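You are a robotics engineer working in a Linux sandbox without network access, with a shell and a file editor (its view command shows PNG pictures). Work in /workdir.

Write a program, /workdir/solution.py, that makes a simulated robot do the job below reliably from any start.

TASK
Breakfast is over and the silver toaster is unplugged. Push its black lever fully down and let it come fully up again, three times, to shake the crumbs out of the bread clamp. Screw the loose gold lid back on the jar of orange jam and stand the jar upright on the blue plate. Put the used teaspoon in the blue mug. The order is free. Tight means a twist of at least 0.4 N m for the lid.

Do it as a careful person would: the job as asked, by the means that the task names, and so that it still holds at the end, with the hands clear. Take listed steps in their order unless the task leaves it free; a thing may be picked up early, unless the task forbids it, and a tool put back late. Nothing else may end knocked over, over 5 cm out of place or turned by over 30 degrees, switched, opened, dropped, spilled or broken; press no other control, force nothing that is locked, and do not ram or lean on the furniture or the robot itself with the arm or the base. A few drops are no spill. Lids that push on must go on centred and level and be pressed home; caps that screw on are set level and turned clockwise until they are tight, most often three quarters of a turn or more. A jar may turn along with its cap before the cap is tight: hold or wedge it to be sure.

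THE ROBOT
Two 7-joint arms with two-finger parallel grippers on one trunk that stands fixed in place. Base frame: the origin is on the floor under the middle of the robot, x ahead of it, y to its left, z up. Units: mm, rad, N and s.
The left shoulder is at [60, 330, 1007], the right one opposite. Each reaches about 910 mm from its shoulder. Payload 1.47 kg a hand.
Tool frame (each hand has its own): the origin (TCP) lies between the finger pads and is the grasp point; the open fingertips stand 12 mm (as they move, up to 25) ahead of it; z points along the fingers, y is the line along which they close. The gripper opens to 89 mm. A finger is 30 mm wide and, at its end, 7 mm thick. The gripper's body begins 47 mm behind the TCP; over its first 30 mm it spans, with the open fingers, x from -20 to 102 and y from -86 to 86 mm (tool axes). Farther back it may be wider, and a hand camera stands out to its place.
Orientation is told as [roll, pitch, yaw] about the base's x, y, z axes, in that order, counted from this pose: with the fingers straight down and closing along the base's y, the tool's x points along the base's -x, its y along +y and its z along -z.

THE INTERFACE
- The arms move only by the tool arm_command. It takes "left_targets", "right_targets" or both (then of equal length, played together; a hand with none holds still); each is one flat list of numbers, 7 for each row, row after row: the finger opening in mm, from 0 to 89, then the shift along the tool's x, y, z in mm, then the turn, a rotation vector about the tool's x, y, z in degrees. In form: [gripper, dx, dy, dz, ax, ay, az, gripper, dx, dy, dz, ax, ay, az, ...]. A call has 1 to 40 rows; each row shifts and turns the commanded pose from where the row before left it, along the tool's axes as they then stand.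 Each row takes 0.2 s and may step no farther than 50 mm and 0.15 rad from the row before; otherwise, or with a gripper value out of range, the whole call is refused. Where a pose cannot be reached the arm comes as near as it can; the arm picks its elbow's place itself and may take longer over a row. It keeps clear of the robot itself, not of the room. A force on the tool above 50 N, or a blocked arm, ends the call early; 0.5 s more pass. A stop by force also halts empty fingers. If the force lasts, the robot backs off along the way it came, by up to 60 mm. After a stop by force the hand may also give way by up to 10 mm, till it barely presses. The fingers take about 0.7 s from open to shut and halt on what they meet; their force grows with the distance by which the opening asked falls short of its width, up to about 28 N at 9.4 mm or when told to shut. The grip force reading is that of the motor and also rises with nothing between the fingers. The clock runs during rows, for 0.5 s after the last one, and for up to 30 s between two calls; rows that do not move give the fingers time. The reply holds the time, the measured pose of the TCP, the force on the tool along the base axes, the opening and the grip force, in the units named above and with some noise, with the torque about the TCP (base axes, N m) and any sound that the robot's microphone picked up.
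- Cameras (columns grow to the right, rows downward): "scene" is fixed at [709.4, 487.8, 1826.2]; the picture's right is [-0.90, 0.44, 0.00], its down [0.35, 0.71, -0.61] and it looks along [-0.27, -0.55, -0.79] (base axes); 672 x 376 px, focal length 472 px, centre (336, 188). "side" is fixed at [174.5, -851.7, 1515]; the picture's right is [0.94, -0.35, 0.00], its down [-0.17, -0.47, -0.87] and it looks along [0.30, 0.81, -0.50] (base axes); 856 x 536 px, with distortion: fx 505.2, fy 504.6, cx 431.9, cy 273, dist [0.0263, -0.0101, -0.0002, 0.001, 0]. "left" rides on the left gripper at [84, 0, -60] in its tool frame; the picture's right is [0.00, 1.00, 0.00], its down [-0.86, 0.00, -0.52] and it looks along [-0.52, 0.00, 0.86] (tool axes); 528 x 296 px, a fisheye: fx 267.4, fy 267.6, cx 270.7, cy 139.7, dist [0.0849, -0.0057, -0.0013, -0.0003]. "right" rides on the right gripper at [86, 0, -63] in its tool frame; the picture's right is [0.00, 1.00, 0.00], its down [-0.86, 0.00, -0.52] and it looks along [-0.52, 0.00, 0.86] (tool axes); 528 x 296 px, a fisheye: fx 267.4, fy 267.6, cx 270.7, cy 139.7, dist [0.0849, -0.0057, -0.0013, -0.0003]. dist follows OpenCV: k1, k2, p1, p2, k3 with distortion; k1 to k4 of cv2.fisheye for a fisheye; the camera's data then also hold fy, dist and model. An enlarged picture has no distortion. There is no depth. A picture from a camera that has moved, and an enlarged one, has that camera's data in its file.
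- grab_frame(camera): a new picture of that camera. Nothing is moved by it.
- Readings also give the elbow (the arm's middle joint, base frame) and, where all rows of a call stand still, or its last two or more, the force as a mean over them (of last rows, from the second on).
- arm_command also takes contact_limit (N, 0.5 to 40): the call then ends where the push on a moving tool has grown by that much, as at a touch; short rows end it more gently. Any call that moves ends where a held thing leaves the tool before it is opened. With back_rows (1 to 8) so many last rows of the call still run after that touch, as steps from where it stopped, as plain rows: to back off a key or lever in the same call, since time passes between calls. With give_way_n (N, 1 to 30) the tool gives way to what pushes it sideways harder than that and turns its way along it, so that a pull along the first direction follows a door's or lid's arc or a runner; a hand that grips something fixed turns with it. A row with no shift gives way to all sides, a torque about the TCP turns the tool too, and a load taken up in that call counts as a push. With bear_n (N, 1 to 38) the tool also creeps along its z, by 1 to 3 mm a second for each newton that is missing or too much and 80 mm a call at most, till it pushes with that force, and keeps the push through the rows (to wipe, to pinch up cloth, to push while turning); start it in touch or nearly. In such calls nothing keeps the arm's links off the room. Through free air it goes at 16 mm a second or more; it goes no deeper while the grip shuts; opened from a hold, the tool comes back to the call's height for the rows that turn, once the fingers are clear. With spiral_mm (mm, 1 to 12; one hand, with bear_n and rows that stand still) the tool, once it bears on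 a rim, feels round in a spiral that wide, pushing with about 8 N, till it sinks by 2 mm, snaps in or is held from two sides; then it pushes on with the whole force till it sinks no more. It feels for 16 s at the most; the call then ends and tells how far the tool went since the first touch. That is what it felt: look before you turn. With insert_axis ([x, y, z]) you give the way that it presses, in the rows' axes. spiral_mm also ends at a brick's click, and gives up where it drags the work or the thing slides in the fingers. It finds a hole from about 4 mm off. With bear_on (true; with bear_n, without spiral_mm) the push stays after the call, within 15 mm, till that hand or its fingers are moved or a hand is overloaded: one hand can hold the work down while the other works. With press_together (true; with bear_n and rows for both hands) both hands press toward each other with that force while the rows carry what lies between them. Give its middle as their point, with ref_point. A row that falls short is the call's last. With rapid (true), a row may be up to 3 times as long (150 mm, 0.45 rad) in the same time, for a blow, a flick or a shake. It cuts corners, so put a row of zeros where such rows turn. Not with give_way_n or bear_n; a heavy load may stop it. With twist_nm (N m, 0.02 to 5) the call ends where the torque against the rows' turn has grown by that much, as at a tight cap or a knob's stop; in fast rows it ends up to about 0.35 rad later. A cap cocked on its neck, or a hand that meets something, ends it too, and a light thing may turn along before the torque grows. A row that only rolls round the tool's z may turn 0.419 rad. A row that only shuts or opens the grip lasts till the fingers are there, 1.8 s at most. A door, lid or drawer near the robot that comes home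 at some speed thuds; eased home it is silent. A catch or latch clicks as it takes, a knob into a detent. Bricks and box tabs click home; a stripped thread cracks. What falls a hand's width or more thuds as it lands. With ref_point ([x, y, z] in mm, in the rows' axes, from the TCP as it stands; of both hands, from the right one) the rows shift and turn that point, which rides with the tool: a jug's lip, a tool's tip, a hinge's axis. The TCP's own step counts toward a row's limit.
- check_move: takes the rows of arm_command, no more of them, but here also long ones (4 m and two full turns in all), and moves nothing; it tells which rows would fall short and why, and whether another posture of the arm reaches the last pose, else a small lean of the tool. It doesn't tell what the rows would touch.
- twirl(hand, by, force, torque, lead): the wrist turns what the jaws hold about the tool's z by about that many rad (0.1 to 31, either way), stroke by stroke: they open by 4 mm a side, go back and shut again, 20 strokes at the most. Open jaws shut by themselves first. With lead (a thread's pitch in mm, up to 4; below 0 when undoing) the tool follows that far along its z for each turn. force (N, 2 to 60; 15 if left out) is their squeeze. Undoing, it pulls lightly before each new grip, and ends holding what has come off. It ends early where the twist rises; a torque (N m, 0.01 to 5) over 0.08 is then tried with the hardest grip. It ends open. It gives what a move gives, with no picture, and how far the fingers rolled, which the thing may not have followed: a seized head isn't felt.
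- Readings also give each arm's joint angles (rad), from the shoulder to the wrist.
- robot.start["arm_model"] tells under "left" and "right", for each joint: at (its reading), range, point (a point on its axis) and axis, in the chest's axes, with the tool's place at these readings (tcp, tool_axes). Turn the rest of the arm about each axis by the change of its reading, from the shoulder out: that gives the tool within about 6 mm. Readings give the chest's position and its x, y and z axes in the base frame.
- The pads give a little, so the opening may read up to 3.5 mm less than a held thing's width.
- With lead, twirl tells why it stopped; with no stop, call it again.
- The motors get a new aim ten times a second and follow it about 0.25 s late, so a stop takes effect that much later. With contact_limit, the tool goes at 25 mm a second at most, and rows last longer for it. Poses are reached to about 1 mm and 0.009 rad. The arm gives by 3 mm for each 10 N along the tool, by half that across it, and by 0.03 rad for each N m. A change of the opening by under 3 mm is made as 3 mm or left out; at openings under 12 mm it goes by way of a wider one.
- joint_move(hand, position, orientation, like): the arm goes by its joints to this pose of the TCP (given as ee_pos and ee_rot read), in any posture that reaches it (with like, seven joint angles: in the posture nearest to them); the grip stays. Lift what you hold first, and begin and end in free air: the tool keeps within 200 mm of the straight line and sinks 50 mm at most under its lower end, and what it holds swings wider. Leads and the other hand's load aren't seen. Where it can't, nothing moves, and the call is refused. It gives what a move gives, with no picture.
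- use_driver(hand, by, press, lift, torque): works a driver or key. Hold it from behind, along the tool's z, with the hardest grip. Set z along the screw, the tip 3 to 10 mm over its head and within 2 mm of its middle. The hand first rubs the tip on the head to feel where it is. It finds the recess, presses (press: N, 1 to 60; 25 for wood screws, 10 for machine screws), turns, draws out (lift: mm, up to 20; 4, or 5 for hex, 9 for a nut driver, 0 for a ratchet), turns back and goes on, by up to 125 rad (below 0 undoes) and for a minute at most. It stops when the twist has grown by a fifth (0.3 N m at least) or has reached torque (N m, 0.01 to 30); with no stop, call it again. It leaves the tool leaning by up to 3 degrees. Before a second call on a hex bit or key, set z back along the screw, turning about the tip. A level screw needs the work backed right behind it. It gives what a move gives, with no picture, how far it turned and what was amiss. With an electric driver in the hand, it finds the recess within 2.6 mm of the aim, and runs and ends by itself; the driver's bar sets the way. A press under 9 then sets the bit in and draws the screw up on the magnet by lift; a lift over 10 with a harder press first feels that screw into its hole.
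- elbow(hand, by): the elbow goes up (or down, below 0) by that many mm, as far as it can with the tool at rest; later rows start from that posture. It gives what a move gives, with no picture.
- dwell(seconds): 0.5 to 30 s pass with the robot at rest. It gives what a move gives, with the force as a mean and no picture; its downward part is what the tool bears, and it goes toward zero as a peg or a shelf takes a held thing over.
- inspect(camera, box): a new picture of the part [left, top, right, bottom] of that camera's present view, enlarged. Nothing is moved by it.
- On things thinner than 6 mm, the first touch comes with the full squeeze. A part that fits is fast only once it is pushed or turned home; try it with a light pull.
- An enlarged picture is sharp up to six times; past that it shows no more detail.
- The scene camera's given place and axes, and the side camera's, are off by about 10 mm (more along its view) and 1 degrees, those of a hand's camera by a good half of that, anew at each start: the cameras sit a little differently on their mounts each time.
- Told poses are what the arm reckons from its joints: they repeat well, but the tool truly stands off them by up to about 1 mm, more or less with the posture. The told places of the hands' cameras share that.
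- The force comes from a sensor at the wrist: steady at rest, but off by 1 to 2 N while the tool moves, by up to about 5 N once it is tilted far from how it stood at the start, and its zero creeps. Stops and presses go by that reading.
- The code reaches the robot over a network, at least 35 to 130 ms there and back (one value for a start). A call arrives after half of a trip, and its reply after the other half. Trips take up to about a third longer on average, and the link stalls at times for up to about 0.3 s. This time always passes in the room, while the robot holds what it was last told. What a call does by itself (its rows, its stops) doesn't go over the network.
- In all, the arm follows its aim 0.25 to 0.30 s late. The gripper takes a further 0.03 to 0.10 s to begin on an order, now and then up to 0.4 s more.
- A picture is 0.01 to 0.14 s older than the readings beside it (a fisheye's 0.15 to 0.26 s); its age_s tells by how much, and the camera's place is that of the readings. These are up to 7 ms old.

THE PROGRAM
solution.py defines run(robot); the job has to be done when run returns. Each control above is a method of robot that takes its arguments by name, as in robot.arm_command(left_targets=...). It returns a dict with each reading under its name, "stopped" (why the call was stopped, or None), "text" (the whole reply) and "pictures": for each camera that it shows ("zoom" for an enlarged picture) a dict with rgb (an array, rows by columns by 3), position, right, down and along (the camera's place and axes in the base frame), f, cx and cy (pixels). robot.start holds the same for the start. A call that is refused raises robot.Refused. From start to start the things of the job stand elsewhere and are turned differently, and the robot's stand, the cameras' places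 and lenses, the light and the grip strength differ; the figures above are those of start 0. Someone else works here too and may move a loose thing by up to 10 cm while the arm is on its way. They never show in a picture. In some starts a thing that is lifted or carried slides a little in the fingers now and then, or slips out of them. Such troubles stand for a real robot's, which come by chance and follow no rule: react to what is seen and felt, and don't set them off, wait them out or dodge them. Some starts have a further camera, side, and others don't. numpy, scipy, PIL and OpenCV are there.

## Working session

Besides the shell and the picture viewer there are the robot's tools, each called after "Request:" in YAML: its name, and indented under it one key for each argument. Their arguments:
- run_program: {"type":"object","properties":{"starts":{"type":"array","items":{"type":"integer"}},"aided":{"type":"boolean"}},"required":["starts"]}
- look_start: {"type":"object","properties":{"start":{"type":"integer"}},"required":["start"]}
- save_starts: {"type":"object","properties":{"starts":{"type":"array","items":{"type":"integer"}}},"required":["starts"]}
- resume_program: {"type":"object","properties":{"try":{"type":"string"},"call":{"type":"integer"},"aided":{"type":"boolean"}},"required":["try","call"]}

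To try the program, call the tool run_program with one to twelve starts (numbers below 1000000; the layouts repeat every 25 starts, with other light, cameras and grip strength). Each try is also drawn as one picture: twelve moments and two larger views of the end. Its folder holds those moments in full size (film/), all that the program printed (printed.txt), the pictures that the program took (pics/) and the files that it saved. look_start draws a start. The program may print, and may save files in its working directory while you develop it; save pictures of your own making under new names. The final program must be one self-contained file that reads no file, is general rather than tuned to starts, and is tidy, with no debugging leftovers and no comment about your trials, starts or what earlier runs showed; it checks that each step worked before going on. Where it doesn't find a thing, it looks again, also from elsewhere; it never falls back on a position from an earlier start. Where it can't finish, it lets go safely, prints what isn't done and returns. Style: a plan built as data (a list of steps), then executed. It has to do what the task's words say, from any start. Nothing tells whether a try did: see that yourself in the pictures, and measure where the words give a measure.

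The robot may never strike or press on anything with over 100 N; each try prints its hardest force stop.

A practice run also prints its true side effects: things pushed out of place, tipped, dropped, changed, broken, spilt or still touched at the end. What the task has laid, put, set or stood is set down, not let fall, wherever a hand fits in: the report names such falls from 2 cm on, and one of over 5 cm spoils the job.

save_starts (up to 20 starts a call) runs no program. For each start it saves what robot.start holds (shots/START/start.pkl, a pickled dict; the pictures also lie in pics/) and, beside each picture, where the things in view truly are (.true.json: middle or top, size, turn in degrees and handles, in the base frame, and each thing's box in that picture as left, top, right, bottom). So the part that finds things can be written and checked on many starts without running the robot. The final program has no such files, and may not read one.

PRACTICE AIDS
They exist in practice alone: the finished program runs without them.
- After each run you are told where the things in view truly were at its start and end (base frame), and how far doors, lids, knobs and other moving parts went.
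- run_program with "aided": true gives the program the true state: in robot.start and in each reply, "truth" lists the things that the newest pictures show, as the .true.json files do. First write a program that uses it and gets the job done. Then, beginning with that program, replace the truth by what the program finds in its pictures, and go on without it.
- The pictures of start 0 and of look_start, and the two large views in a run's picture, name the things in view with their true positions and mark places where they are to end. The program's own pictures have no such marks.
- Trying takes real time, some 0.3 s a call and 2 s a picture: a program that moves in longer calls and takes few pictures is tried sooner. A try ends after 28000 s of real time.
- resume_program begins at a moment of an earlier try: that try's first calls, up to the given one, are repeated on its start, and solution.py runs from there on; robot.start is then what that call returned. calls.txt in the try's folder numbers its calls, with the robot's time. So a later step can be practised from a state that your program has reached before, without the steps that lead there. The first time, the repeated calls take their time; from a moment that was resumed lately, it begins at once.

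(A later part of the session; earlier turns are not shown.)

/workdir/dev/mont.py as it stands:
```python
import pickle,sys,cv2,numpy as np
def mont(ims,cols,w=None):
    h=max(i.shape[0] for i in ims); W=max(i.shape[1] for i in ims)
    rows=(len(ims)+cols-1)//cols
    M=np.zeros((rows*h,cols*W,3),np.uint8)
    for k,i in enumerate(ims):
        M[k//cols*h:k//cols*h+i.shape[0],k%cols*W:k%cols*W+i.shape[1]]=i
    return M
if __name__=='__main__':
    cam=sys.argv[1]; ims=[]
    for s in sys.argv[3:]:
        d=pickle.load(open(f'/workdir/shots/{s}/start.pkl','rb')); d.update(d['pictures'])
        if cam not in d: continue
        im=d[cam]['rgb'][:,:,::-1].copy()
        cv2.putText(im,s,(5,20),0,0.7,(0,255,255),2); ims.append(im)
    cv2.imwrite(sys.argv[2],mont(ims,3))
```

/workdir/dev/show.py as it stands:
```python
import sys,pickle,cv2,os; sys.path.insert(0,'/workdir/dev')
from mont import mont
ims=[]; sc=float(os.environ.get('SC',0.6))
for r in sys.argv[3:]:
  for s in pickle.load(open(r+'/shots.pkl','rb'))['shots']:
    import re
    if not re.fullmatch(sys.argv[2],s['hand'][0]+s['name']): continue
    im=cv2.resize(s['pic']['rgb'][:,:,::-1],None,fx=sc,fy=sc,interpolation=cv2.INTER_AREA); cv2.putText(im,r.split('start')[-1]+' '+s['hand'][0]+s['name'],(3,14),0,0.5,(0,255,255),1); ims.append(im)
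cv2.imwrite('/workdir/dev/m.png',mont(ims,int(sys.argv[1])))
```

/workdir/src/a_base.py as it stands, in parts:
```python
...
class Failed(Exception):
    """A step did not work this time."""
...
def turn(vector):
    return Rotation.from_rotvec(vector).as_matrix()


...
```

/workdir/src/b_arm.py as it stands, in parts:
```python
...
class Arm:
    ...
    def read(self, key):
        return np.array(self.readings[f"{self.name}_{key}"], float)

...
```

Request:
run_program:
  starts: [0,1,2,29,30,31,32,33,34,35,36,37]
  aided: true

```text
start 0: the program ran to its end; ended at 95 s after 82 calls; force stops 0; side effects: none; picture: runs/010_start0/film.png
truly, at the start (base frame, mm): toaster lever middle [881.0, 70.0, 1041.0], slid to -0.0 (shut 0.0, open 76.0); apricot jam jar middle [552.0, -107.0, 966.0], turned 132.0 degrees; side plate top [470.0, 205.0, 921.0], turned -168.0 degrees; teaspoon middle [430.0, -412.0, 922.0], turned -80.0 degrees; mug blue top [713.0, -156.0, 922.0], turned 72.0 degrees; side plate middle [470.0, 205.0, 925.0], turned -168.0 degrees; lid middle [500.0, 20.0, 922.0], turned -90.0 degrees
truly, at the end (base frame, mm): toaster lever middle [881.0, 70.0, 1041.0], slid to -0.0 (shut 0.0, open 76.0); apricot jam jar middle [552.0, -107.0, 966.0], turned 132.0 degrees; side plate top [470.0, 205.0, 921.0], turned -168.0 degrees; teaspoon middle [430.0, -412.0, 922.0], turned -80.0 degrees; mug blue top [713.0, -156.0, 922.0], turned 72.0 degrees; third tripod leg middle [405.0, 585.0, 958.0], turned to 2.7 degrees (shut 0.0, open 52.0); second tripod leg middle [408.0, 572.0, 928.0], turned to 2.2 degrees (shut 0.0, open 52.0); first tripod leg middle [404.0, 615.0, 930.0], turned to 7.7 degrees (shut 0.0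, open 52.0)
truly, parts that move: toaster lever slides from 0 (shut) to 76 (open) mm: -0 at the start, -0 to -0 on the way, -0 at the end; third tripod leg turns from 0 (shut) to 52 (open) degrees: 2.7 at the start, 2.7 to 2.7 on the way, 2.7 at the end; second tripod leg turns from 0 (shut) to 52 (open) degrees: 2.2 at the start, 2.2 to 2.2 on the way, 2.2 at the end; first tripod leg turns from 0 (shut) to 52 (open) degrees: 7.7 at the start, 7.7 to 7.7 on the way, 7.7 at the end; kettle switch turns from 0 (shut) to 14 (open) degrees: 0 at the start, 0 to 0 on the way, 0 at the end; kettle lid turns from 0 (shut) to 82 (open) degrees: -0 at the start, -0 to -0 on the way, -0 at the end; toaster browning dial turns from 0 (shut) to 250 (open) degrees: 100 at the start, 100 to 100 on the way, 100 at the end; toaster cancel button slides from 0 (shut) to 2 (open) mm: -0 at the start, -0 to -0 on the way, -0 at the end

start 1: the program ran to its end; ended at 89 s after 80 calls; force stops 0; side effects: none; picture: runs/010_start1/film.png
truly, at the start (base frame, mm): toaster lever middle [931.0, 120.0, 1041.0], slid to -0.0 (shut 0.0, open 76.0); apricot jam jar middle [691.0, 77.0, 966.0], turned -175.0 degrees; side plate top [524.0, 479.0, 921.0], turned -82.0 degrees; teaspoon middle [536.0, -97.0, 922.0], turned -64.0 degrees; mug blue top [617.0, -400.0, 922.0], turned -126.0 degrees; lid middle [550.0, 70.0, 922.0], turned -90.0 degrees
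truly, at the end (base frame, mm): toaster lever middle [931.0, 120.0, 1041.0], slid to -0.0 (shut 0.0, open 76.0); apricot jam jar middle [691.0, 77.0, 966.0], turned -175.0 degrees; side plate top [524.0, 479.0, 921.0], turned -82.0 degrees; teaspoon middle [536.0, -97.0, 922.0], turned -64.0 degrees; mug blue top [617.0, -400.0, 922.0], turned -126.0 degrees; third tripod leg middle [455.0, 635.0, 958.0], turned to 2.7 degrees (shut 0.0, open 52.0); side plate middle [524.0, 479.0, 925.0], turned -82.0 degrees; second tripod leg middle [458.0, 622.0, 928.0], turned to 2.2 degrees (shut 0.0, open 52.0); first tripod leg middle [454.0, 665.0, 930.0], turned to 7.7 degrees (shut 0.0, open 52.0)
truly, parts that move: toaster lever slides from 0 (shut) to 76 (open) mm: -0 at the start, -0 to -0 on the way, -0 at the end; third tripod leg turns from 0 (shut) to 52 (open) degrees: 2.7 at the start, 2.7 to 2.7 on the way, 2.7 at the end; second tripod leg turns from 0 (shut) to 52 (open) degrees: 2.2 at the start, 2.2 to 2.2 on the way, 2.2 at the end; first tripod leg turns from 0 (shut) to 52 (open) degrees: 7.7 at the start, 7.7 to 7.7 on the way, 7.7 at the end; kettle switch turns from 0 (shut) to 14 (open) degrees: 0 at the start, 0 to 0 on the way, 0 at the end; kettle lid turns from 0 (shut) to 82 (open) degrees: -0 at the start, -0 to -0 on the way, -0 at the end; toaster browning dial turns from 0 (shut) to 250 (open) degrees: 100 at the start, 100 to 100 on the way, 100 at the end; toaster cancel button slides from 0 (shut) to 2 (open) mm: -0 at the start, -0 to -0 on the way, -0 at the end

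start 2: the program ran to its end; ended at 90 s after 82 calls; force stops 0; side effects: none; picture: runs/010_start2/film.png
truly, at the start (base frame, mm): toaster lever middle [831.0, 20.0, 1041.0], slid to -0.0 (shut 0.0, open 76.0); apricot jam jar middle [617.0, -96.0, 966.0], turned 20.0 degrees; side plate top [415.0, 163.0, 921.0], turned -13.0 degrees; teaspoon middle [462.0, -287.0, 922.0], turned 91.0 degrees; mug blue top [466.0, -477.0, 922.0], turned -139.0 degrees; side plate middle [415.0, 163.0, 925.0], turned -13.0 degrees; lid middle [450.0, -30.0, 922.0], turned -90.0 degrees; slice of bread middle [683.0, 214.0, 928.0]
truly, at the end (base frame, mm): toaster lever middle [831.0, 20.0, 1041.0], slid to -0.0 (shut 0.0, open 76.0); apricot jam jar middle [617.0, -96.0, 966.0], turned 20.0 degrees; side plate top [415.0, 163.0, 921.0], turned -13.0 degrees; teaspoon middle [462.0, -287.0, 922.0], turned 91.0 degrees; mug blue top [466.0, -477.0, 922.0], turned -139.0 degrees; third tripod leg middle [355.0, 535.0, 958.0], turned to 2.7 degrees (shut 0.0, open 52.0); mug middle [452.0, -489.0, 962.0], turned -139.0 degrees; second tripod leg middle [358.0, 522.0, 928.0], turned to 2.2 degrees (shut 0.0, open 52.0); first tripod leg middle [354.0, 565.0, 930.0], turned to 7.7 degrees (shut 0.0, open 52.0); phone tripod middle [541.0, 560.0, 948.0], turned 97.0 degrees
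truly, parts that move: toaster lever slides from 0 (shut) to 76 (open) mm: -0 at the start, -0 to -0 on the way, -0 at the end; third tripod leg turns from 0 (shut) to 52 (open) degrees: 2.7 at the start, 2.7 to 2.7 on the way, 2.7 at the end; second tripod leg turns from 0 (shut) to 52 (open) degrees: 2.2 at the start, 2.2 to 2.2 on the way, 2.2 at the end; first tripod leg turns from 0 (shut) to 52 (open) degrees: 7.7 at the start, 7.7 to 7.7 on the way, 7.7 at the end; toaster browning dial turns from 0 (shut) to 250 (open) degrees: 100 at the start, 100 to 100 on the way, 100 at the end; kettle switch turns from 0 (shut) to 14 (open) degrees: 0 at the start, 0 to 0 on the way, 0 at the end; kettle lid turns from 0 (shut) to 82 (open) degrees: -0 at the start, -0 to -0 on the way, -0 at the end; toaster cancel button slides from 0 (shut) to 2 (open) mm: -0 at the start, -0 to -0 on the way, -0 at the end

start 29: the program ran to its end; ended at 102 s after 82 calls; force stops 0; side effects: none; picture: runs/010_start29/film.png
truly, at the start (base frame, mm): toaster lever middle [831.0, 120.0, 1041.0], slid to -0.0 (shut 0.0, open 76.0); apricot jam jar middle [556.0, -75.0, 966.0], turned -38.0 degrees; side plate top [421.0, 359.0, 921.0], turned -83.0 degrees; teaspoon middle [468.0, -240.0, 922.0], turned 147.0 degrees; mug blue top [738.0, -223.0, 922.0], turned -89.0 degrees; lid middle [450.0, 70.0, 922.0], turned -90.0 degrees; side plate middle [421.0, 359.0, 925.0], turned -83.0 degrees
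truly, at the end (base frame, mm): toaster lever middle [831.0, 120.0, 1041.0], slid to -0.0 (shut 0.0, open 76.0); apricot jam jar middle [556.0, -75.0, 966.0], turned -38.0 degrees; side plate top [421.0, 359.0, 921.0], turned -83.0 degrees; teaspoon middle [468.0, -240.0, 922.0], turned 147.0 degrees; mug blue top [738.0, -223.0, 922.0], turned -89.0 degrees; side plate middle [421.0, 359.0, 925.0], turned -83.0 degrees; third tripod leg middle [355.0, 635.0, 958.0], turned to 2.7 degrees (shut 0.0, open 52.0); second tripod leg middle [358.0, 622.0, 928.0], turned to 2.2 degrees (shut 0.0, open 52.0); first tripod leg middle [354.0, 665.0, 930.0], turned to 7.7 degrees (shut 0.0, open 52.0)
truly, parts that move: toaster lever slides from 0 (shut) to 76 (open) mm: -0 at the start, -0 to -0 on the way, -0 at the end; third tripod leg turns from 0 (shut) to 52 (open) degrees: 2.7 at the start, 2.7 to 2.7 on the way, 2.7 at the end; second tripod leg turns from 0 (shut) to 52 (open) degrees: 2.2 at the start, 2.2 to 2.2 on the way, 2.2 at the end; first tripod leg turns from 0 (shut) to 52 (open) degrees: 7.7 at the start, 7.7 to 7.7 on the way, 7.7 at the end; kettle switch turns from 0 (shut) to 14 (open) degrees: 0 at the start, 0 to 0 on the way, 0 at the end; kettle lid turns from 0 (shut) to 82 (open) degrees: -0 at the start, -0 to -0 on the way, -0 at the end; toaster browning dial turns from 0 (shut) to 250 (open) degrees: 100 at the start, 100 to 100 on the way, 100 at the end; toaster cancel button slides from 0 (shut) to 2 (open) mm: -0 at the start, -0 to -0 on the way, -0 at the end

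start 30: the program ran to its end; ended at 99 s after 83 calls; force stops 0; side effects: none; picture: runs/010_start30/film.png
truly, at the start (base frame, mm): toaster lever middle [881.0, 120.0, 1041.0], slid to -0.0 (shut 0.0, open 76.0); apricot jam jar middle [709.0, 53.0, 966.0], turned 57.0 degrees; side plate top [509.0, 466.0, 921.0], turned -6.0 degrees; teaspoon middle [411.0, -63.0, 922.0], turned 63.0 degrees; mug blue top [733.0, -250.0, 922.0], turned 82.0 degrees; lid middle [500.0, 70.0, 922.0], turned -90.0 degrees
truly, at the end (base frame, mm): toaster lever middle [881.0, 120.0, 1041.0], slid to -0.0 (shut 0.0, open 76.0); apricot jam jar middle [709.0, 53.0, 966.0], turned 57.0 degrees; side plate top [509.0, 466.0, 921.0], turned -6.0 degrees; teaspoon middle [411.0, -63.0, 922.0], turned 63.0 degrees; mug blue top [733.0, -250.0, 922.0], turned 82.0 degrees; third tripod leg middle [405.0, 635.0, 958.0], turned to 2.7 degrees (shut 0.0, open 52.0); second tripod leg middle [408.0, 622.0, 928.0], turned to 2.2 degrees (shut 0.0, open 52.0); side plate middle [509.0, 466.0, 925.0], turned -6.0 degrees; first tripod leg middle [404.0, 665.0, 930.0], turned to 7.7 degrees (shut 0.0, open 52.0)
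truly, parts that move: toaster lever slides from 0 (shut) to 76 (open) mm: -0 at the start, -0 to -0 on the way, -0 at the end; third tripod leg turns from 0 (shut) to 52 (open) degrees: 2.7 at the start, 2.7 to 2.7 on the way, 2.7 at the end; second tripod leg turns from 0 (shut) to 52 (open) degrees: 2.2 at the start, 2.2 to 2.2 on the way, 2.2 at the end; first tripod leg turns from 0 (shut) to 52 (open) degrees: 7.7 at the start, 7.7 to 7.7 on the way, 7.7 at the end; kettle switch turns from 0 (shut) to 14 (open) degrees: 0 at the start, 0 to 0 on the way, 0 at the end; kettle lid turns from 0 (shut) to 82 (open) degrees: -0 at the start, -0 to -0 on the way, -0 at the end; toaster browning dial turns from 0 (shut) to 250 (open) degrees: 100 at the start, 100 to 100 on the way, 100 at the end; toaster cancel button slides from 0 (shut) to 2 (open) mm: -0 at the start, -0 to -0 on the way, -0 at the end

start 31: the program ran to its end; ended at 87 s after 79 calls; force stops 0; side effects: none; picture: runs/010_start31/film.png
truly, at the start (base frame, mm): toaster lever middle [881.0, 170.0, 1041.0], slid to -0.0 (shut 0.0, open 76.0); apricot jam jar middle [676.0, 17.0, 966.0], turned 38.0 degrees; side plate top [465.0, 307.0, 921.0], turned 163.0 degrees; teaspoon middle [419.0, -210.0, 922.0], turned 95.0 degrees; mug blue top [561.0, -340.0, 922.0], turned 111.0 degrees; mug middle [555.0, -323.0, 962.0], turned 111.0 degrees; third tripod leg middle [405.0, 685.0, 958.0], turned to 2.7 degrees (shut 0.0, open 52.0); second tripod leg middle [408.0, 672.0, 928.0], turned to 2.2 degrees (shut 0.0, open 52.0); first tripod leg middle [404.0, 715.0, 930.0], turned to 7.7 degrees (shut 0.0, open 52.0); lid middle [500.0, 120.0, 922.0], turned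 -90.0 degrees
truly, at the end (base frame, mm): toaster lever middle [881.0, 170.0, 1041.0], slid to -0.0 (shut 0.0, open 76.0); apricot jam jar middle [676.0, 17.0, 966.0], turned 38.0 degrees; side plate top [465.0, 307.0, 921.0], turned 163.0 degrees; teaspoon middle [419.0, -210.0, 922.0], turned 95.0 degrees; mug blue top [561.0, -340.0, 922.0], turned 111.0 degrees; side plate middle [465.0, 307.0, 925.0], turned 163.0 degrees; third tripod leg middle [405.0, 685.0, 958.0], turned to 2.7 degrees (shut 0.0, open 52.0); mug middle [555.0, -323.0, 962.0], turned 111.0 degrees; second tripod leg middle [408.0, 672.0, 928.0], turned to 2.2 degrees (shut 0.0, open 52.0)
truly, parts that move: toaster lever slides from 0 (shut) to 76 (open) mm: -0 at the start, -0 to -0 on the way, -0 at the end; third tripod leg turns from 0 (shut) to 52 (open) degrees: 2.7 at the start, 2.7 to 2.7 on the way, 2.7 at the end; second tripod leg turns from 0 (shut) to 52 (open) degrees: 2.2 at the start, 2.2 to 2.2 on the way, 2.2 at the end; first tripod leg turns from 0 (shut) to 52 (open) degrees: 7.7 at the start, 7.7 to 7.7 on the way, 7.7 at the end; kettle switch turns from 0 (shut) to 14 (open) degrees: 0 at the start, 0 to 0 on the way, 0 at the end; kettle lid turns from 0 (shut) to 82 (open) degrees: -0 at the start, -0 to -0 on the way, -0 at the end; toaster browning dial turns from 0 (shut) to 250 (open) degrees: 100 at the start, 100 to 100 on the way, 100 at the end; toaster cancel button slides from 0 (shut) to 2 (open) mm: -0 at the start, -0 to -0 on the way, -0 at the end

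start 32: the program ran to its end; ended at 91 s after 82 calls; force stops 0; side effects: none; picture: runs/010_start32/film.png
truly, at the start (base frame, mm): toaster lever middle [881.0, 70.0, 1041.0], slid to -0.0 (shut 0.0, open 76.0); apricot jam jar middle [631.0, -138.0, 966.0], turned 99.0 degrees; side plate top [466.0, 256.0, 921.0], turned 18.0 degrees; teaspoon middle [446.0, -305.0, 922.0], turned 123.0 degrees; mug blue top [579.0, -367.0, 922.0], turned 13.0 degrees; lid middle [500.0, 20.0, 922.0], turned -90.0 degrees; side plate middle [466.0, 256.0, 925.0], turned 18.0 degrees; mug middle [596.0, -363.0, 962.0], turned 13.0 degrees
truly, at the end (base frame, mm): toaster lever middle [881.0, 70.0, 1041.0], slid to -0.0 (shut 0.0, open 76.0); apricot jam jar middle [631.0, -138.0, 966.0], turned 99.0 degrees; side plate top [466.0, 256.0, 921.0], turned 18.0 degrees; teaspoon middle [446.0, -305.0, 922.0], turned 123.0 degrees; mug blue top [579.0, -367.0, 922.0], turned 13.0 degrees; third tripod leg middle [405.0, 585.0, 958.0], turned to 2.7 degrees (shut 0.0, open 52.0); second tripod leg middle [408.0, 572.0, 928.0], turned to 2.2 degrees (shut 0.0, open 52.0); first tripod leg middle [404.0, 615.0, 930.0], turned to 7.7 degrees (shut 0.0, open 52.0); side plate middle [466.0, 256.0, 925.0], turned 18.0 degrees; mug middle [596.0, -363.0, 962.0], turned 13.0 degrees
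truly, parts that move: toaster lever slides from 0 (shut) to 76 (open) mm: -0 at the start, -0 to -0 on the way, -0 at the end; third tripod leg turns from 0 (shut) to 52 (open) degrees: 2.7 at the start, 2.7 to 2.7 on the way, 2.7 at the end; second tripod leg turns from 0 (shut) to 52 (open) degrees: 2.2 at the start, 2.2 to 2.2 on the way, 2.2 at the end; first tripod leg turns from 0 (shut) to 52 (open) degrees: 7.7 at the start, 7.7 to 7.7 on the way, 7.7 at the end; kettle switch turns from 0 (shut) to 14 (open) degrees: 0 at the start, 0 to 0 on the way, 0 at the end; kettle lid turns from 0 (shut) to 82 (open) degrees: -0 at the start, -0 to -0 on the way, -0 at the end; toaster browning dial turns from 0 (shut) to 250 (open) degrees: 100 at the start, 100 to 100 on the way, 100 at the end; toaster cancel button slides from 0 (shut) to 2 (open) mm: -0 at the start, -0 to -0 on the way, -0 at the end

start 33: the program ran to its end; ended at 82 s after 75 calls; force stops 0; side effects: none; picture: runs/010_start33/film.png
truly, at the start (base frame, mm): toaster lever middle [881.0, 70.0, 1041.0], slid to -0.0 (shut 0.0, open 76.0); apricot jam jar middle [666.0, -13.0, 966.0], turned 25.0 degrees; side plate top [467.0, 298.0, 921.0], turned 102.0 degrees; teaspoon middle [600.0, -375.0, 922.0], turned -158.0 degrees; mug blue top [629.0, -209.0, 922.0], turned -150.0 degrees; lid middle [500.0, 20.0, 922.0], turned -90.0 degrees; mug middle [613.0, -218.0, 962.0], turned -150.0 degrees; side plate middle [467.0, 298.0, 925.0], turned 102.0 degrees
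truly, at the end (base frame, mm): toaster lever middle [881.0, 70.0, 1041.0], slid to -0.0 (shut 0.0, open 76.0); apricot jam jar middle [666.0, -13.0, 966.0], turned 25.0 degrees; side plate top [467.0, 298.0, 921.0], turned 102.0 degrees; teaspoon middle [600.0, -375.0, 922.0], turned -158.0 degrees; mug blue top [629.0, -209.0, 922.0], turned -150.0 degrees; third tripod leg middle [405.0, 585.0, 958.0], turned to 2.7 degrees (shut 0.0, open 52.0); second tripod leg middle [408.0, 572.0, 928.0], turned to 2.2 degrees (shut 0.0, open 52.0); first tripod leg middle [404.0, 615.0, 930.0], turned to 7.7 degrees (shut 0.0, open 52.0); side plate middle [467.0, 298.0, 925.0], turned 102.0 degrees
truly, parts that move: toaster lever slides from 0 (shut) to 76 (open) mm: -0 at the start, -0 to -0 on the way, -0 at the end; third tripod leg turns from 0 (shut) to 52 (open) degrees: 2.7 at the start, 2.7 to 2.7 on the way, 2.7 at the end; second tripod leg turns from 0 (shut) to 52 (open) degrees: 2.2 at the start, 2.2 to 2.2 on the way, 2.2 at the end; first tripod leg turns from 0 (shut) to 52 (open) degrees: 7.7 at the start, 7.7 to 7.7 on the way, 7.7 at the end; kettle switch turns from 0 (shut) to 14 (open) degrees: 0 at the start, 0 to 0 on the way, 0 at the end; kettle lid turns from 0 (shut) to 82 (open) degrees: -0 at the start, -0 to -0 on the way, -0 at the end; toaster browning dial turns from 0 (shut) to 250 (open) degrees: 100 at the start, 100 to 100 on the way, 100 at the end; toaster cancel button slides from 0 (shut) to 2 (open) mm: -0 at the start, -0 to -0 on the way, -0 at the end

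start 34: the program ran to its end; ended at 86 s after 82 calls; force stops 0; side effects: none; picture: runs/010_start34/film.png
truly, at the start (base frame, mm): toaster lever middle [831.0, 120.0, 1041.0], slid to -0.0 (shut 0.0, open 76.0); apricot jam jar middle [734.0, -139.0, 966.0], turned 176.0 degrees; side plate top [421.0, 356.0, 921.0], turned -162.0 degrees; teaspoon middle [386.0, -181.0, 922.0], turned -68.0 degrees; mug blue top [572.0, -248.0, 922.0], turned 28.0 degrees; mug middle [588.0, -240.0, 962.0], turned 28.0 degrees; third tripod leg middle [355.0, 635.0, 958.0], turned to 2.7 degrees (shut 0.0, open 52.0); measuring cup middle [650.0, -500.0, 941.0], turned -78.0 degrees; second tripod leg middle [358.0, 622.0, 928.0], turned to 2.2 degrees (shut 0.0, open 52.0); first tripod leg middle [354.0, 665.0, 930.0], turned to 7.7 degrees (shut 0.0, open 52.0); side plate middle [421.0, 356.0, 925.0], turned -162.0 degrees
truly, at the end (base frame, mm): toaster lever middle [831.0, 120.0, 1041.0], slid to -0.0 (shut 0.0, open 76.0); apricot jam jar middle [734.0, -139.0, 966.0], turned 176.0 degrees; side plate top [421.0, 356.0, 921.0], turned -162.0 degrees; teaspoon middle [386.0, -181.0, 922.0], turned -68.0 degrees; mug blue top [572.0, -248.0, 922.0], turned 28.0 degrees; side plate middle [421.0, 356.0, 925.0], turned -162.0 degrees; third tripod leg middle [355.0, 635.0, 958.0], turned to 2.7 degrees (shut 0.0, open 52.0); second tripod leg middle [358.0, 622.0, 928.0], turned to 2.2 degrees (shut 0.0, open 52.0); first tripod leg middle [354.0, 665.0, 930.0], turned to 7.7 degrees (shut 0.0, open 52.0)
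truly, parts that move: toaster lever slides from 0 (shut) to 76 (open) mm: -0 at the start, -0 to -0 on the way, -0 at the end; third tripod leg turns from 0 (shut) to 52 (open) degrees: 2.7 at the start, 2.7 to 2.7 on the way, 2.7 at the end; second tripod leg turns from 0 (shut) to 52 (open) degrees: 2.2 at the start, 2.2 to 2.2 on the way, 2.2 at the end; first tripod leg turns from 0 (shut) to 52 (open) degrees: 7.7 at the start, 7.7 to 7.7 on the way, 7.7 at the end; kettle switch turns from 0 (shut) to 14 (open) degrees: 0 at the start, 0 to 0 on the way, 0 at the end; kettle lid turns from 0 (shut) to 82 (open) degrees: -0 at the start, -0 to -0 on the way, -0 at the end; toaster browning dial turns from 0 (shut) to 250 (open) degrees: 100 at the start, 100 to 100 on the way, 100 at the end; toaster cancel button slides from 0 (shut) to 2 (open) mm: -0 at the start, -0 to -0 on the way, -0 at the end

start 35: the program ran to its end; ended at 92 s after 75 calls; force stops 0; side effects: none; picture: runs/010_start35/film.png
truly, at the start (base frame, mm): toaster lever middle [831.0, 20.0, 1041.0], slid to -0.0 (shut 0.0, open 76.0); apricot jam jar middle [572.0, -194.0, 966.0], turned 45.0 degrees; side plate top [432.0, 200.0, 921.0], turned 86.0 degrees; teaspoon middle [700.0, -189.0, 922.0], turned 130.0 degrees; mug blue top [608.0, -378.0, 922.0], turned 60.0 degrees; side plate middle [432.0, 200.0, 925.0], turned 86.0 degrees; lid middle [450.0, -30.0, 922.0], turned -90.0 degrees; slice of bread middle [683.0, 214.0, 928.0]
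truly, at the end (base frame, mm): toaster lever middle [831.0, 20.0, 1041.0], slid to -0.0 (shut 0.0, open 76.0); apricot jam jar middle [572.0, -194.0, 966.0], turned 45.0 degrees; side plate top [432.0, 200.0, 921.0], turned 86.0 degrees; teaspoon middle [700.0, -189.0, 922.0], turned 130.0 degrees; mug blue top [608.0, -378.0, 922.0], turned 60.0 degrees; third tripod leg middle [355.0, 535.0, 958.0], turned to 2.7 degrees (shut 0.0, open 52.0); second tripod leg middle [358.0, 522.0, 928.0], turned to 2.2 degrees (shut 0.0, open 52.0); first tripod leg middle [354.0, 565.0, 930.0], turned to 7.7 degrees (shut 0.0, open 52.0); phone tripod middle [541.0, 560.0, 948.0], turned 97.0 degrees; side plate middle [432.0, 200.0, 925.0], turned 86.0 degrees
truly, parts that move: toaster lever slides from 0 (shut) to 76 (open) mm: -0 at the start, -0 to -0 on the way, -0 at the end; third tripod leg turns from 0 (shut) to 52 (open) degrees: 2.7 at the start, 2.7 to 2.7 on the way, 2.7 at the end; second tripod leg turns from 0 (shut) to 52 (open) degrees: 2.2 at the start, 2.2 to 2.2 on the way, 2.2 at the end; first tripod leg turns from 0 (shut) to 52 (open) degrees: 7.7 at the start, 7.7 to 7.7 on the way, 7.7 at the end; toaster browning dial turns from 0 (shut) to 250 (open) degrees: 100 at the start, 100 to 100 on the way, 100 at the end; kettle switch turns from 0 (shut) to 14 (open) degrees: 0 at the start, 0 to 0 on the way, 0 at the end; kettle lid turns from 0 (shut) to 82 (open) degrees: -0 at the start, -0 to -0 on the way, -0 at the end; toaster cancel button slides from 0 (shut) to 2 (open) mm: -0 at the start, -0 to -0 on the way, -0 at the end

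start 36: the program ran to its end; ended at 90 s after 82 calls; force stops 0; side effects: none; picture: runs/010_start36/film.png
truly, at the start (base frame, mm): toaster lever middle [831.0, 120.0, 1041.0], slid to -0.0 (shut 0.0, open 76.0); apricot jam jar middle [572.0, 82.0, 966.0], turned 135.0 degrees; side plate top [439.0, 290.0, 921.0], turned 105.0 degrees; teaspoon middle [614.0, -160.0, 922.0], turned -62.0 degrees; mug blue top [756.0, -186.0, 922.0], turned 173.0 degrees; lid middle [450.0, 70.0, 922.0], turned -90.0 degrees
truly, at the end (base frame, mm): toaster lever middle [831.0, 120.0, 1041.0], slid to -0.0 (shut 0.0, open 76.0); apricot jam jar middle [572.0, 82.0, 966.0], turned 135.0 degrees; side plate top [439.0, 290.0, 921.0], turned 105.0 degrees; teaspoon middle [614.0, -160.0, 922.0], turned -62.0 degrees; mug blue top [756.0, -186.0, 922.0], turned 173.0 degrees; third tripod leg middle [355.0, 635.0, 958.0], turned to 2.7 degrees (shut 0.0, open 52.0); second tripod leg middle [358.0, 622.0, 928.0], turned to 2.2 degrees (shut 0.0, open 52.0); side plate middle [439.0, 290.0, 925.0], turned 105.0 degrees; first tripod leg middle [354.0, 665.0, 930.0], turned to 7.7 degrees (shut 0.0, open 52.0)
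truly, parts that move: toaster lever slides from 0 (shut) to 76 (open) mm: -0 at the start, -0 to -0 on the way, -0 at the end; third tripod leg turns from 0 (shut) to 52 (open) degrees: 2.7 at the start, 2.7 to 2.7 on the way, 2.7 at the end; second tripod leg turns from 0 (shut) to 52 (open) degrees: 2.2 at the start, 2.2 to 2.2 on the way, 2.2 at the end; first tripod leg turns from 0 (shut) to 52 (open) degrees: 7.7 at the start, 7.7 to 7.7 on the way, 7.7 at the end; kettle switch turns from 0 (shut) to 14 (open) degrees: 0 at the start, 0 to 0 on the way, 0 at the end; kettle lid turns from 0 (shut) to 82 (open) degrees: -0 at the start, -0 to -0 on the way, -0 at the end; toaster browning dial turns from 0 (shut) to 250 (open) degrees: 100 at the start, 100 to 100 on the way, 100 at the end; toaster cancel button slides from 0 (shut) to 2 (open) mm: -0 at the start, -0 to -0 on the way, -0 at the end

start 37: the program ran to its end; ended at 89 s after 79 calls; force stops 0; side effects: none; picture: runs/010_start37/film.png
truly, at the start (base frame, mm): toaster lever middle [881.0, 170.0, 1041.0], slid to -0.0 (shut 0.0, open 76.0); apricot jam jar middle [666.0, -28.0, 966.0], turned 106.0 degrees; side plate top [470.0, 343.0, 921.0], turned 78.0 degrees; teaspoon middle [453.0, -191.0, 922.0], turned 142.0 degrees; mug blue top [531.0, -317.0, 922.0], turned -102.0 degrees; mug middle [527.0, -335.0, 962.0], turned -102.0 degrees; lid middle [500.0, 120.0, 922.0], turned -90.0 degrees
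truly, at the end (base frame, mm): toaster lever middle [881.0, 170.0, 1041.0], slid to -0.0 (shut 0.0, open 76.0); apricot jam jar middle [666.0, -28.0, 966.0], turned 106.0 degrees; side plate top [470.0, 343.0, 921.0], turned 78.0 degrees; teaspoon middle [453.0, -191.0, 922.0], turned 142.0 degrees; mug blue top [531.0, -317.0, 922.0], turned -102.0 degrees; side plate middle [470.0, 343.0, 925.0], turned 78.0 degrees; mug middle [527.0, -335.0, 962.0], turned -102.0 degrees; third tripod leg middle [405.0, 685.0, 958.0], turned to 2.7 degrees (shut 0.0, open 52.0); second tripod leg middle [408.0, 672.0, 928.0], turned to 2.2 degrees (shut 0.0, open 52.0)
truly, parts that move: toaster lever slides from 0 (shut) to 76 (open) mm: -0 at the start, -0 to -0 on the way, -0 at the end; third tripod leg turns from 0 (shut) to 52 (open) degrees: 2.7 at the start, 2.7 to 2.7 on the way, 2.7 at the end; second tripod leg turns from 0 (shut) to 52 (open) degrees: 2.2 at the start, 2.2 to 2.2 on the way, 2.2 at the end; kettle switch turns from 0 (shut) to 14 (open) degrees: 0 at the start, 0 to 0 on the way, 0 at the end; kettle lid turns from 0 (shut) to 82 (open) degrees: -0 at the start, -0 to -0 on the way, -0 at the end; toaster browning dial turns from 0 (shut) to 250 (open) degrees: 100 at the start, 100 to 100 on the way, 100 at the end; toaster cancel button slides from 0 (shut) to 2 (open) mm: -0 at the start, -0 to -0 on the way, -0 at the end; kitchen scale tare button slides from 0 (shut) to 2 (open) mm: -0 at the start, -0 to -0 on the way, -0 at the end
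```

```bash
cd /workdir; grep -h -i "fail\|no posture" runs/010_*/log.txt | cut -c1-200 | sort | uniq -c; SC=0.5 python dev/show.py 7 '(rsv4|lsv0)' runs/010_*
```

```text
      1 FAIL the right arm can't get there: it found no way there; nothing moved
      2 no posture right [ 612.  170. 1208.]
      1 no posture right [ 649.58 -354.97 1070.  ]
      1 no posture right [ 734.37 -229.96 1070.  ]
```

View /workdir/dev/m.png

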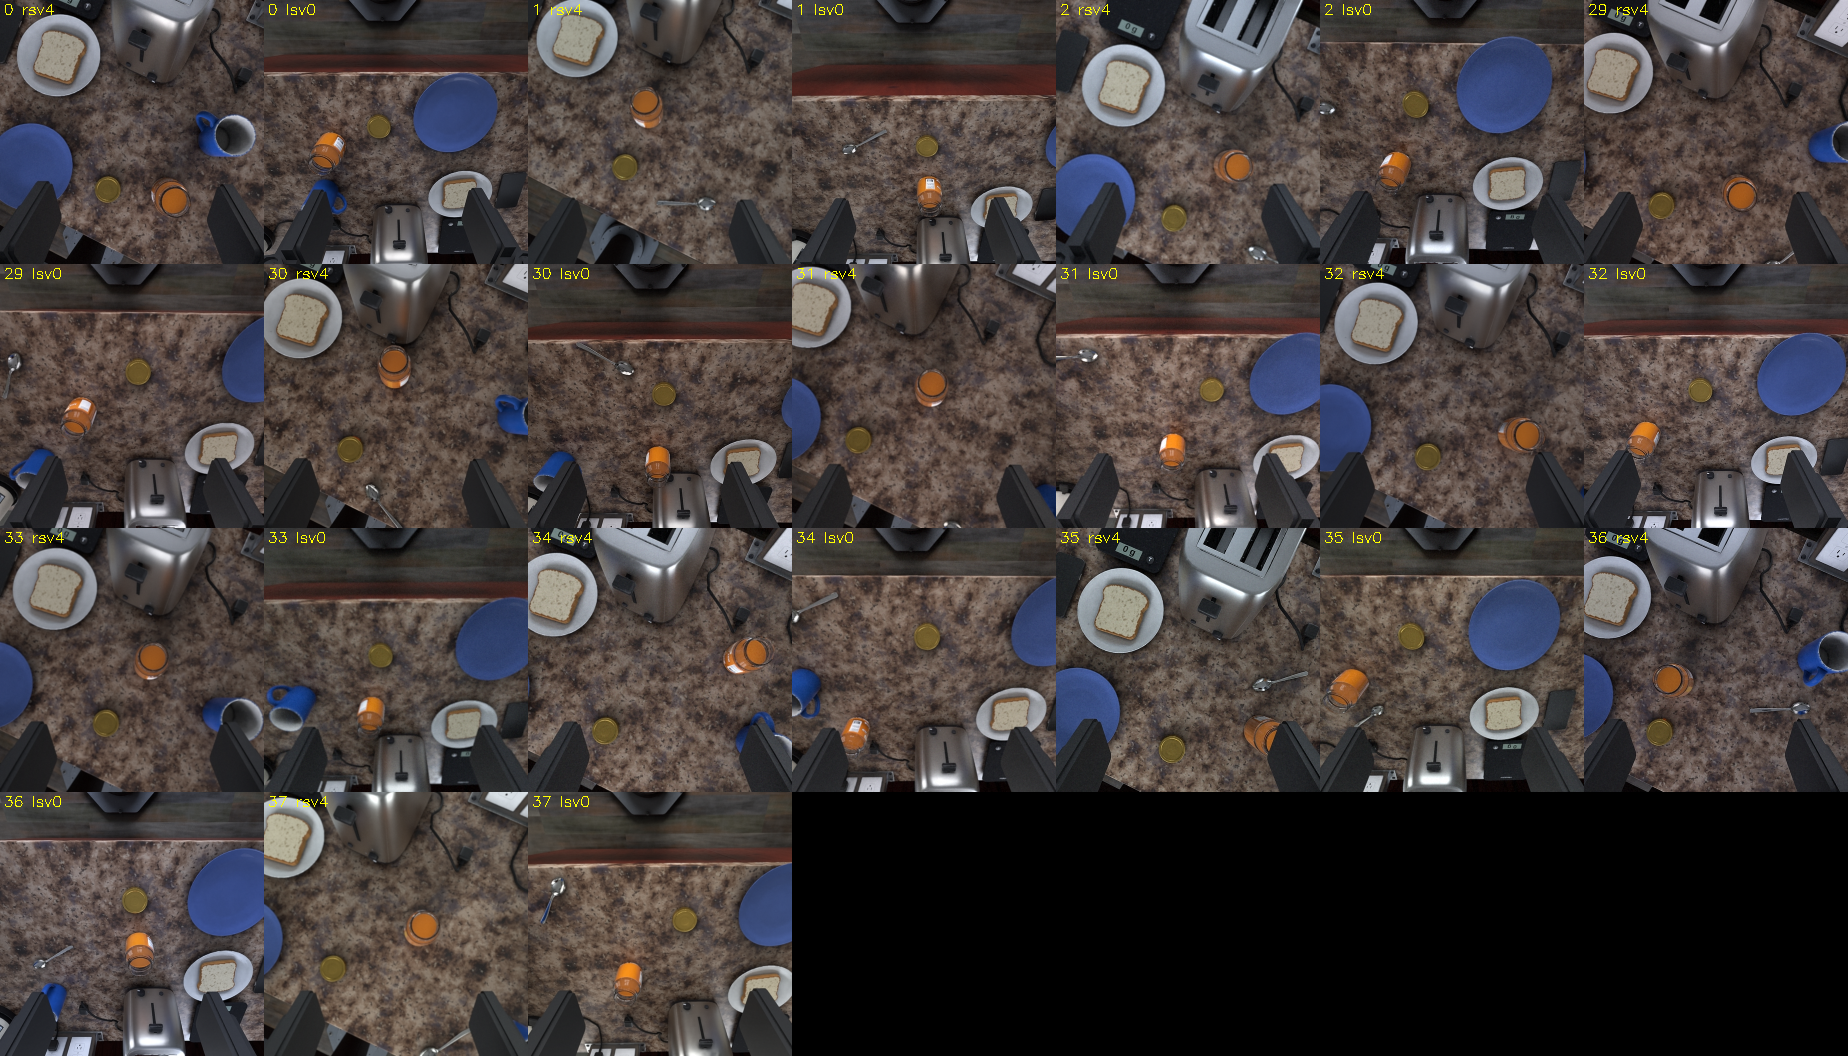

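```bash
cd /workdir; cat > src/c_view.py <<'E'

# ---------------------------------------------------------------- pictures

class View:
    """An enlarged picture from a hand camera, with the camera's place."""

    def __init__(self, picture, hand):
        self.hand = hand
        self.rgb = np.ascontiguousarray(picture["rgb"])
        self.focal, self.centre = picture["f"], np.array([picture["cx"], picture["cy"]])
        axes = np.c_[picture["right"], picture["down"], picture["along"]]
        self.told = np.array(picture["position"]), Rotation.from_matrix(axes).as_matrix()
        self.mount(np.zeros(6))

    def mount(self, error):
        """Correct the told place by the camera's shift (mm) and turn (degrees) on its mount."""
        self.origin = self.told[0] + self.told[1] @ error[:3]
        self.axes = self.told[1] @ turn(np.radians(error[3:]))

    def project(self, points):
        local = (np.asarray(points, float) - self.origin) @ self.axes
        return self.centre + self.focal * local[..., :2] / np.maximum(local[..., 2:], 1.0)

    def rays(self, pixels):
        local = (np.asarray(pixels, float) - self.centre) / self.focal
        return local @ self.axes[:, :2].T + self.axes[:, 2]

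    def on_level(self, pixels, z):
        """Where the rays of these pixels meet a level plane."""
        rays = self.rays(pixels)
        return self.origin + rays * (z - self.origin[2]) / np.minimum(rays[..., 2:], -1e-3)


def shared_features(views):
    """Spots seen in two views: (one view, the other, their pixels in each)."""
    sift, matcher = cv2.SIFT_create(1500, contrastThreshold=0.02), cv2.BFMatcher()
    found = [(view, *sift.detectAndCompute(cv2.cvtColor(view.rgb, cv2.COLOR_RGB2GRAY), None)) for view in views]
    for (a, spots_a, looks_a), (b, spots_b, looks_b) in itertools.combinations(found, 2):
        if min(len(spots_a), len(spots_b)) < 2:
            continue
        pairs = [(spots_a[best.queryIdx].pt, spots_b[best.trainIdx].pt)
                 for best, second in matcher.knnMatch(looks_a, looks_b, 2) if best.distance < 0.75 * second.distance]
        if pairs:
            yield a, b, *np.array(pairs).transpose(1, 0, 2) - 0.25


def calibrate(views):
    """Both cameras' mount errors and the counter's height, such that all views agree on its grain."""
    shared = list(shared_features(views))

    def mismatch(guess):
        for view in views:
            view.mount(guess[:6] if view.hand == "left" else guess[6:12])
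        return np.concatenate([(a.on_level(in_a, guess[12]) - b.on_level(in_b, guess[12]))[:, :2]
                               for a, b, in_a, in_b in shared])

    def agreeing(guess, reach):
        return np.linalg.norm(mismatch(guess), axis=1) < reach

    lowest = min(view.origin[2] for view in views)
    guess = max((np.r_[np.zeros(12), z] for z in np.arange(lowest - 600, lowest - 100, 10)),
                key=lambda level: agreeing(level, 12).sum())
    slack = np.tile([6.0, 6.0, 6.0, 0.6, 0.6, 0.6], 2)
    for reach in (25, 6, 2.5):
        kept = agreeing(guess, reach)
        if kept.sum() < 100:
            raise Failed("the pictures share too little of the counter")
        guess = optimize.least_squares(lambda g: np.r_[mismatch(g)[kept].ravel(), g[:12] / slack], guess,
                                       loss="soft_l1", f_scale=reach / 4).x
    mismatch(guess)
    return {"left": guess[:6], "right": guess[6:12]}, guess[12]
E
cat > dev/data.py <<'E'
import sys,pickle,glob,os,time,numpy as np,cv2
sys.path.insert(0,'/workdir/dev')
from mont import mont
np.set_printoptions(suppress=True,precision=2,linewidth=200)
def src(*parts):
    g={}
    for f in sorted(glob.glob('/workdir/src/*.py')):
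        if os.path.basename(f)[0] in parts: exec(compile(open(f).read(),f,'exec'),g)
    return g
RUNS=sorted(glob.glob('/workdir/runs/009_*')+glob.glob('/workdir/runs/010_*'))
def shots(r): 
    d=pickle.load(open(r+'/shots.pkl','rb')); return {s['hand'][0]+s['name']:s for s in d['shots']},d['start']
E
cat > dev/t_cal.py <<'E'
from data import *
g=src(*'abc'); globals().update(g)
for r in RUNS:
    S,st=shots(r); out=[]
    for names in (['sv0','sv1','sv2','sv3','sv4'],['sv0','sv2','sv3','sv4']):
        V=[View(S[h+n]['pic'],S[h+n]['hand']) for h in 'lr' for n in names if h+n in S]
        t=time.time(); m,z=calibrate(V); print(r[-7:],len(V),m['left'],m['right'],round(z,2),round(time.time()-t,1))
        out.append((m,z))
    pickle.dump(out[0],open(r+'/cal.pkl','wb'))
E
python dev/t_cal.py; python -c "import cv2,sys;print(cv2.__version__,sys.version)"
```

```text
_start3 10 [ 2.62  6.15 -3.54 -0.57 -0.01  0.27] [-0.42  2.38  9.86 -0.23 -0.33  0.32] 917.75 1.9
_start3 8 [ 1.97  5.82 -2.73 -0.62  0.08  0.28] [-0.24  2.48 10.44 -0.23 -0.35  0.38] 917.68 1.2
_start0 10 [ -0.84  -1.53 -17.35  -0.33   0.4    0.56] [ 0.22  4.66  1.16 -0.62 -0.63 -0.86] 916.1 2.2
_start0 8 [ -0.79  -1.55 -17.38  -0.33   0.4    0.62] [ 0.53  4.88  1.29 -0.61 -0.66 -0.8 ] 916.19 1.7
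_start1 10 [  3.39  -7.36 -16.37  -0.04   0.2    0.15] [ 2.85 -2.44 -3.04  0.46 -0.5  -0.57] 914.92 2.3
_start1 8 [  2.96  -5.92 -17.95   0.15   0.22   0.12] [ 3.12 -2.49 -3.45  0.45 -0.53 -0.62] 915.16 1.6
_start2 10 [-1.5   0.65  6.43 -0.26 -0.4  -0.63] [-2.62  3.01 -7.62 -0.75 -0.17 -0.42] 915.65 2.1
_start2 8 [-1.57  0.7   6.5  -0.26 -0.39 -0.64] [-2.61  3.02 -7.76 -0.74 -0.16 -0.43] 915.61 1.2
start29 10 [-2.35 -2.37 -7.8  -0.06 -0.08 -0.73] [ 3.46  1.45 -2.67  0.54 -0.37 -0.01] 915.89 2.1
start29 8 [-2.75 -2.25 -7.91 -0.05 -0.04 -0.77] [ 3.31  1.39 -2.92  0.53 -0.35 -0.05] 915.98 1.6
start30 10 [ 6.1  -3.93 -8.67  0.54 -0.46  0.13] [ 4.1  -0.88 -2.01  0.07 -0.13 -0.03] 915.78 2.3
start30 8 [ 6.35 -4.58 -8.35  0.46 -0.48  0.24] [ 4.23 -1.   -1.78  0.04 -0.14  0.08] 915.77 1.6
start31 10 [ 1.29 -1.88 -5.6  -0.34 -0.05 -0.23] [-1.19 -4.14  0.1   0.13  0.41 -0.38] 913.47 2.1
start31 8 [ 1.4  -1.54 -6.11 -0.3  -0.07 -0.27] [-1.48 -4.14 -0.52  0.14  0.45 -0.41] 913.58 1.5
start32 10 [ 5.14  3.03 -2.46  0.45 -0.35 -0.16] [ 3.35  3.5   5.09  0.08 -0.74  0.16] 914.01 2.3
start32 8 [ 5.41  3.67 -2.86  0.53 -0.38 -0.19] [ 3.3   3.56  4.74  0.09 -0.73  0.12] 914.11 1.6
start33 10 [-1.08 -4.   -0.53 -0.07  0.18  0.51] [-0.85  1.8   5.81  0.44  0.03 -0.12] 914.54 2.2
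start33 8 [-1.19 -3.87 -0.82 -0.05  0.19  0.5 ] [-0.87  1.99  5.4   0.47  0.04 -0.14] 914.64 1.5
start34 10 [-1.25 -0.38  5.35  0.77  0.63  0.24] [-1.34 -0.38  3.97 -0.57 -0.06 -0.5 ] 917.55 2.2
start34 8 [-1.49 -0.69  5.94  0.73  0.67  0.25] [-1.16 -0.62  4.45 -0.6  -0.09 -0.5 ] 917.43 1.7
start35 10 [ 3.09 -3.52  4.15  0.32  0.28 -0.27] [-0.75  0.43 10.1  -0.65  0.08 -0.75] 912.69 2.3
start35 8 [ 2.89 -3.12  3.99  0.36  0.3  -0.31] [-0.78  0.57  9.74 -0.62  0.08 -0.79] 912.74 1.4
start36 10 [ 5.07 -5.13 -4.03 -0.16 -0.13  0.26] [ 4.22  2.49  3.25  0.23 -0.09 -0.  ] 915.67 2.3
start36 8 [ 5.29 -5.21 -4.11 -0.17 -0.15  0.3 ] [ 4.35  2.55  3.26  0.23 -0.11  0.03] 915.71 1.9
start37 10 [-0.7   0.09  6.73  0.63  0.11  0.58] [ 1.2  -3.02 -1.32  0.   -0.33 -0.18] 916.0 2.3
start37 8 [-1.23  0.26  6.82  0.64  0.17  0.5 ] [ 1.13 -3.25 -1.39 -0.02 -0.32 -0.26] 916.01 1.7
4.12.0 3.13.15 (main, Aug  5 2026, 12:25:43) [GCC 15.3.0]
```

```bash
cd /workdir; SC=0.58 python dev/show.py 6 'r(jar|lid)' runs/010_*
```

```text
(no output)
```

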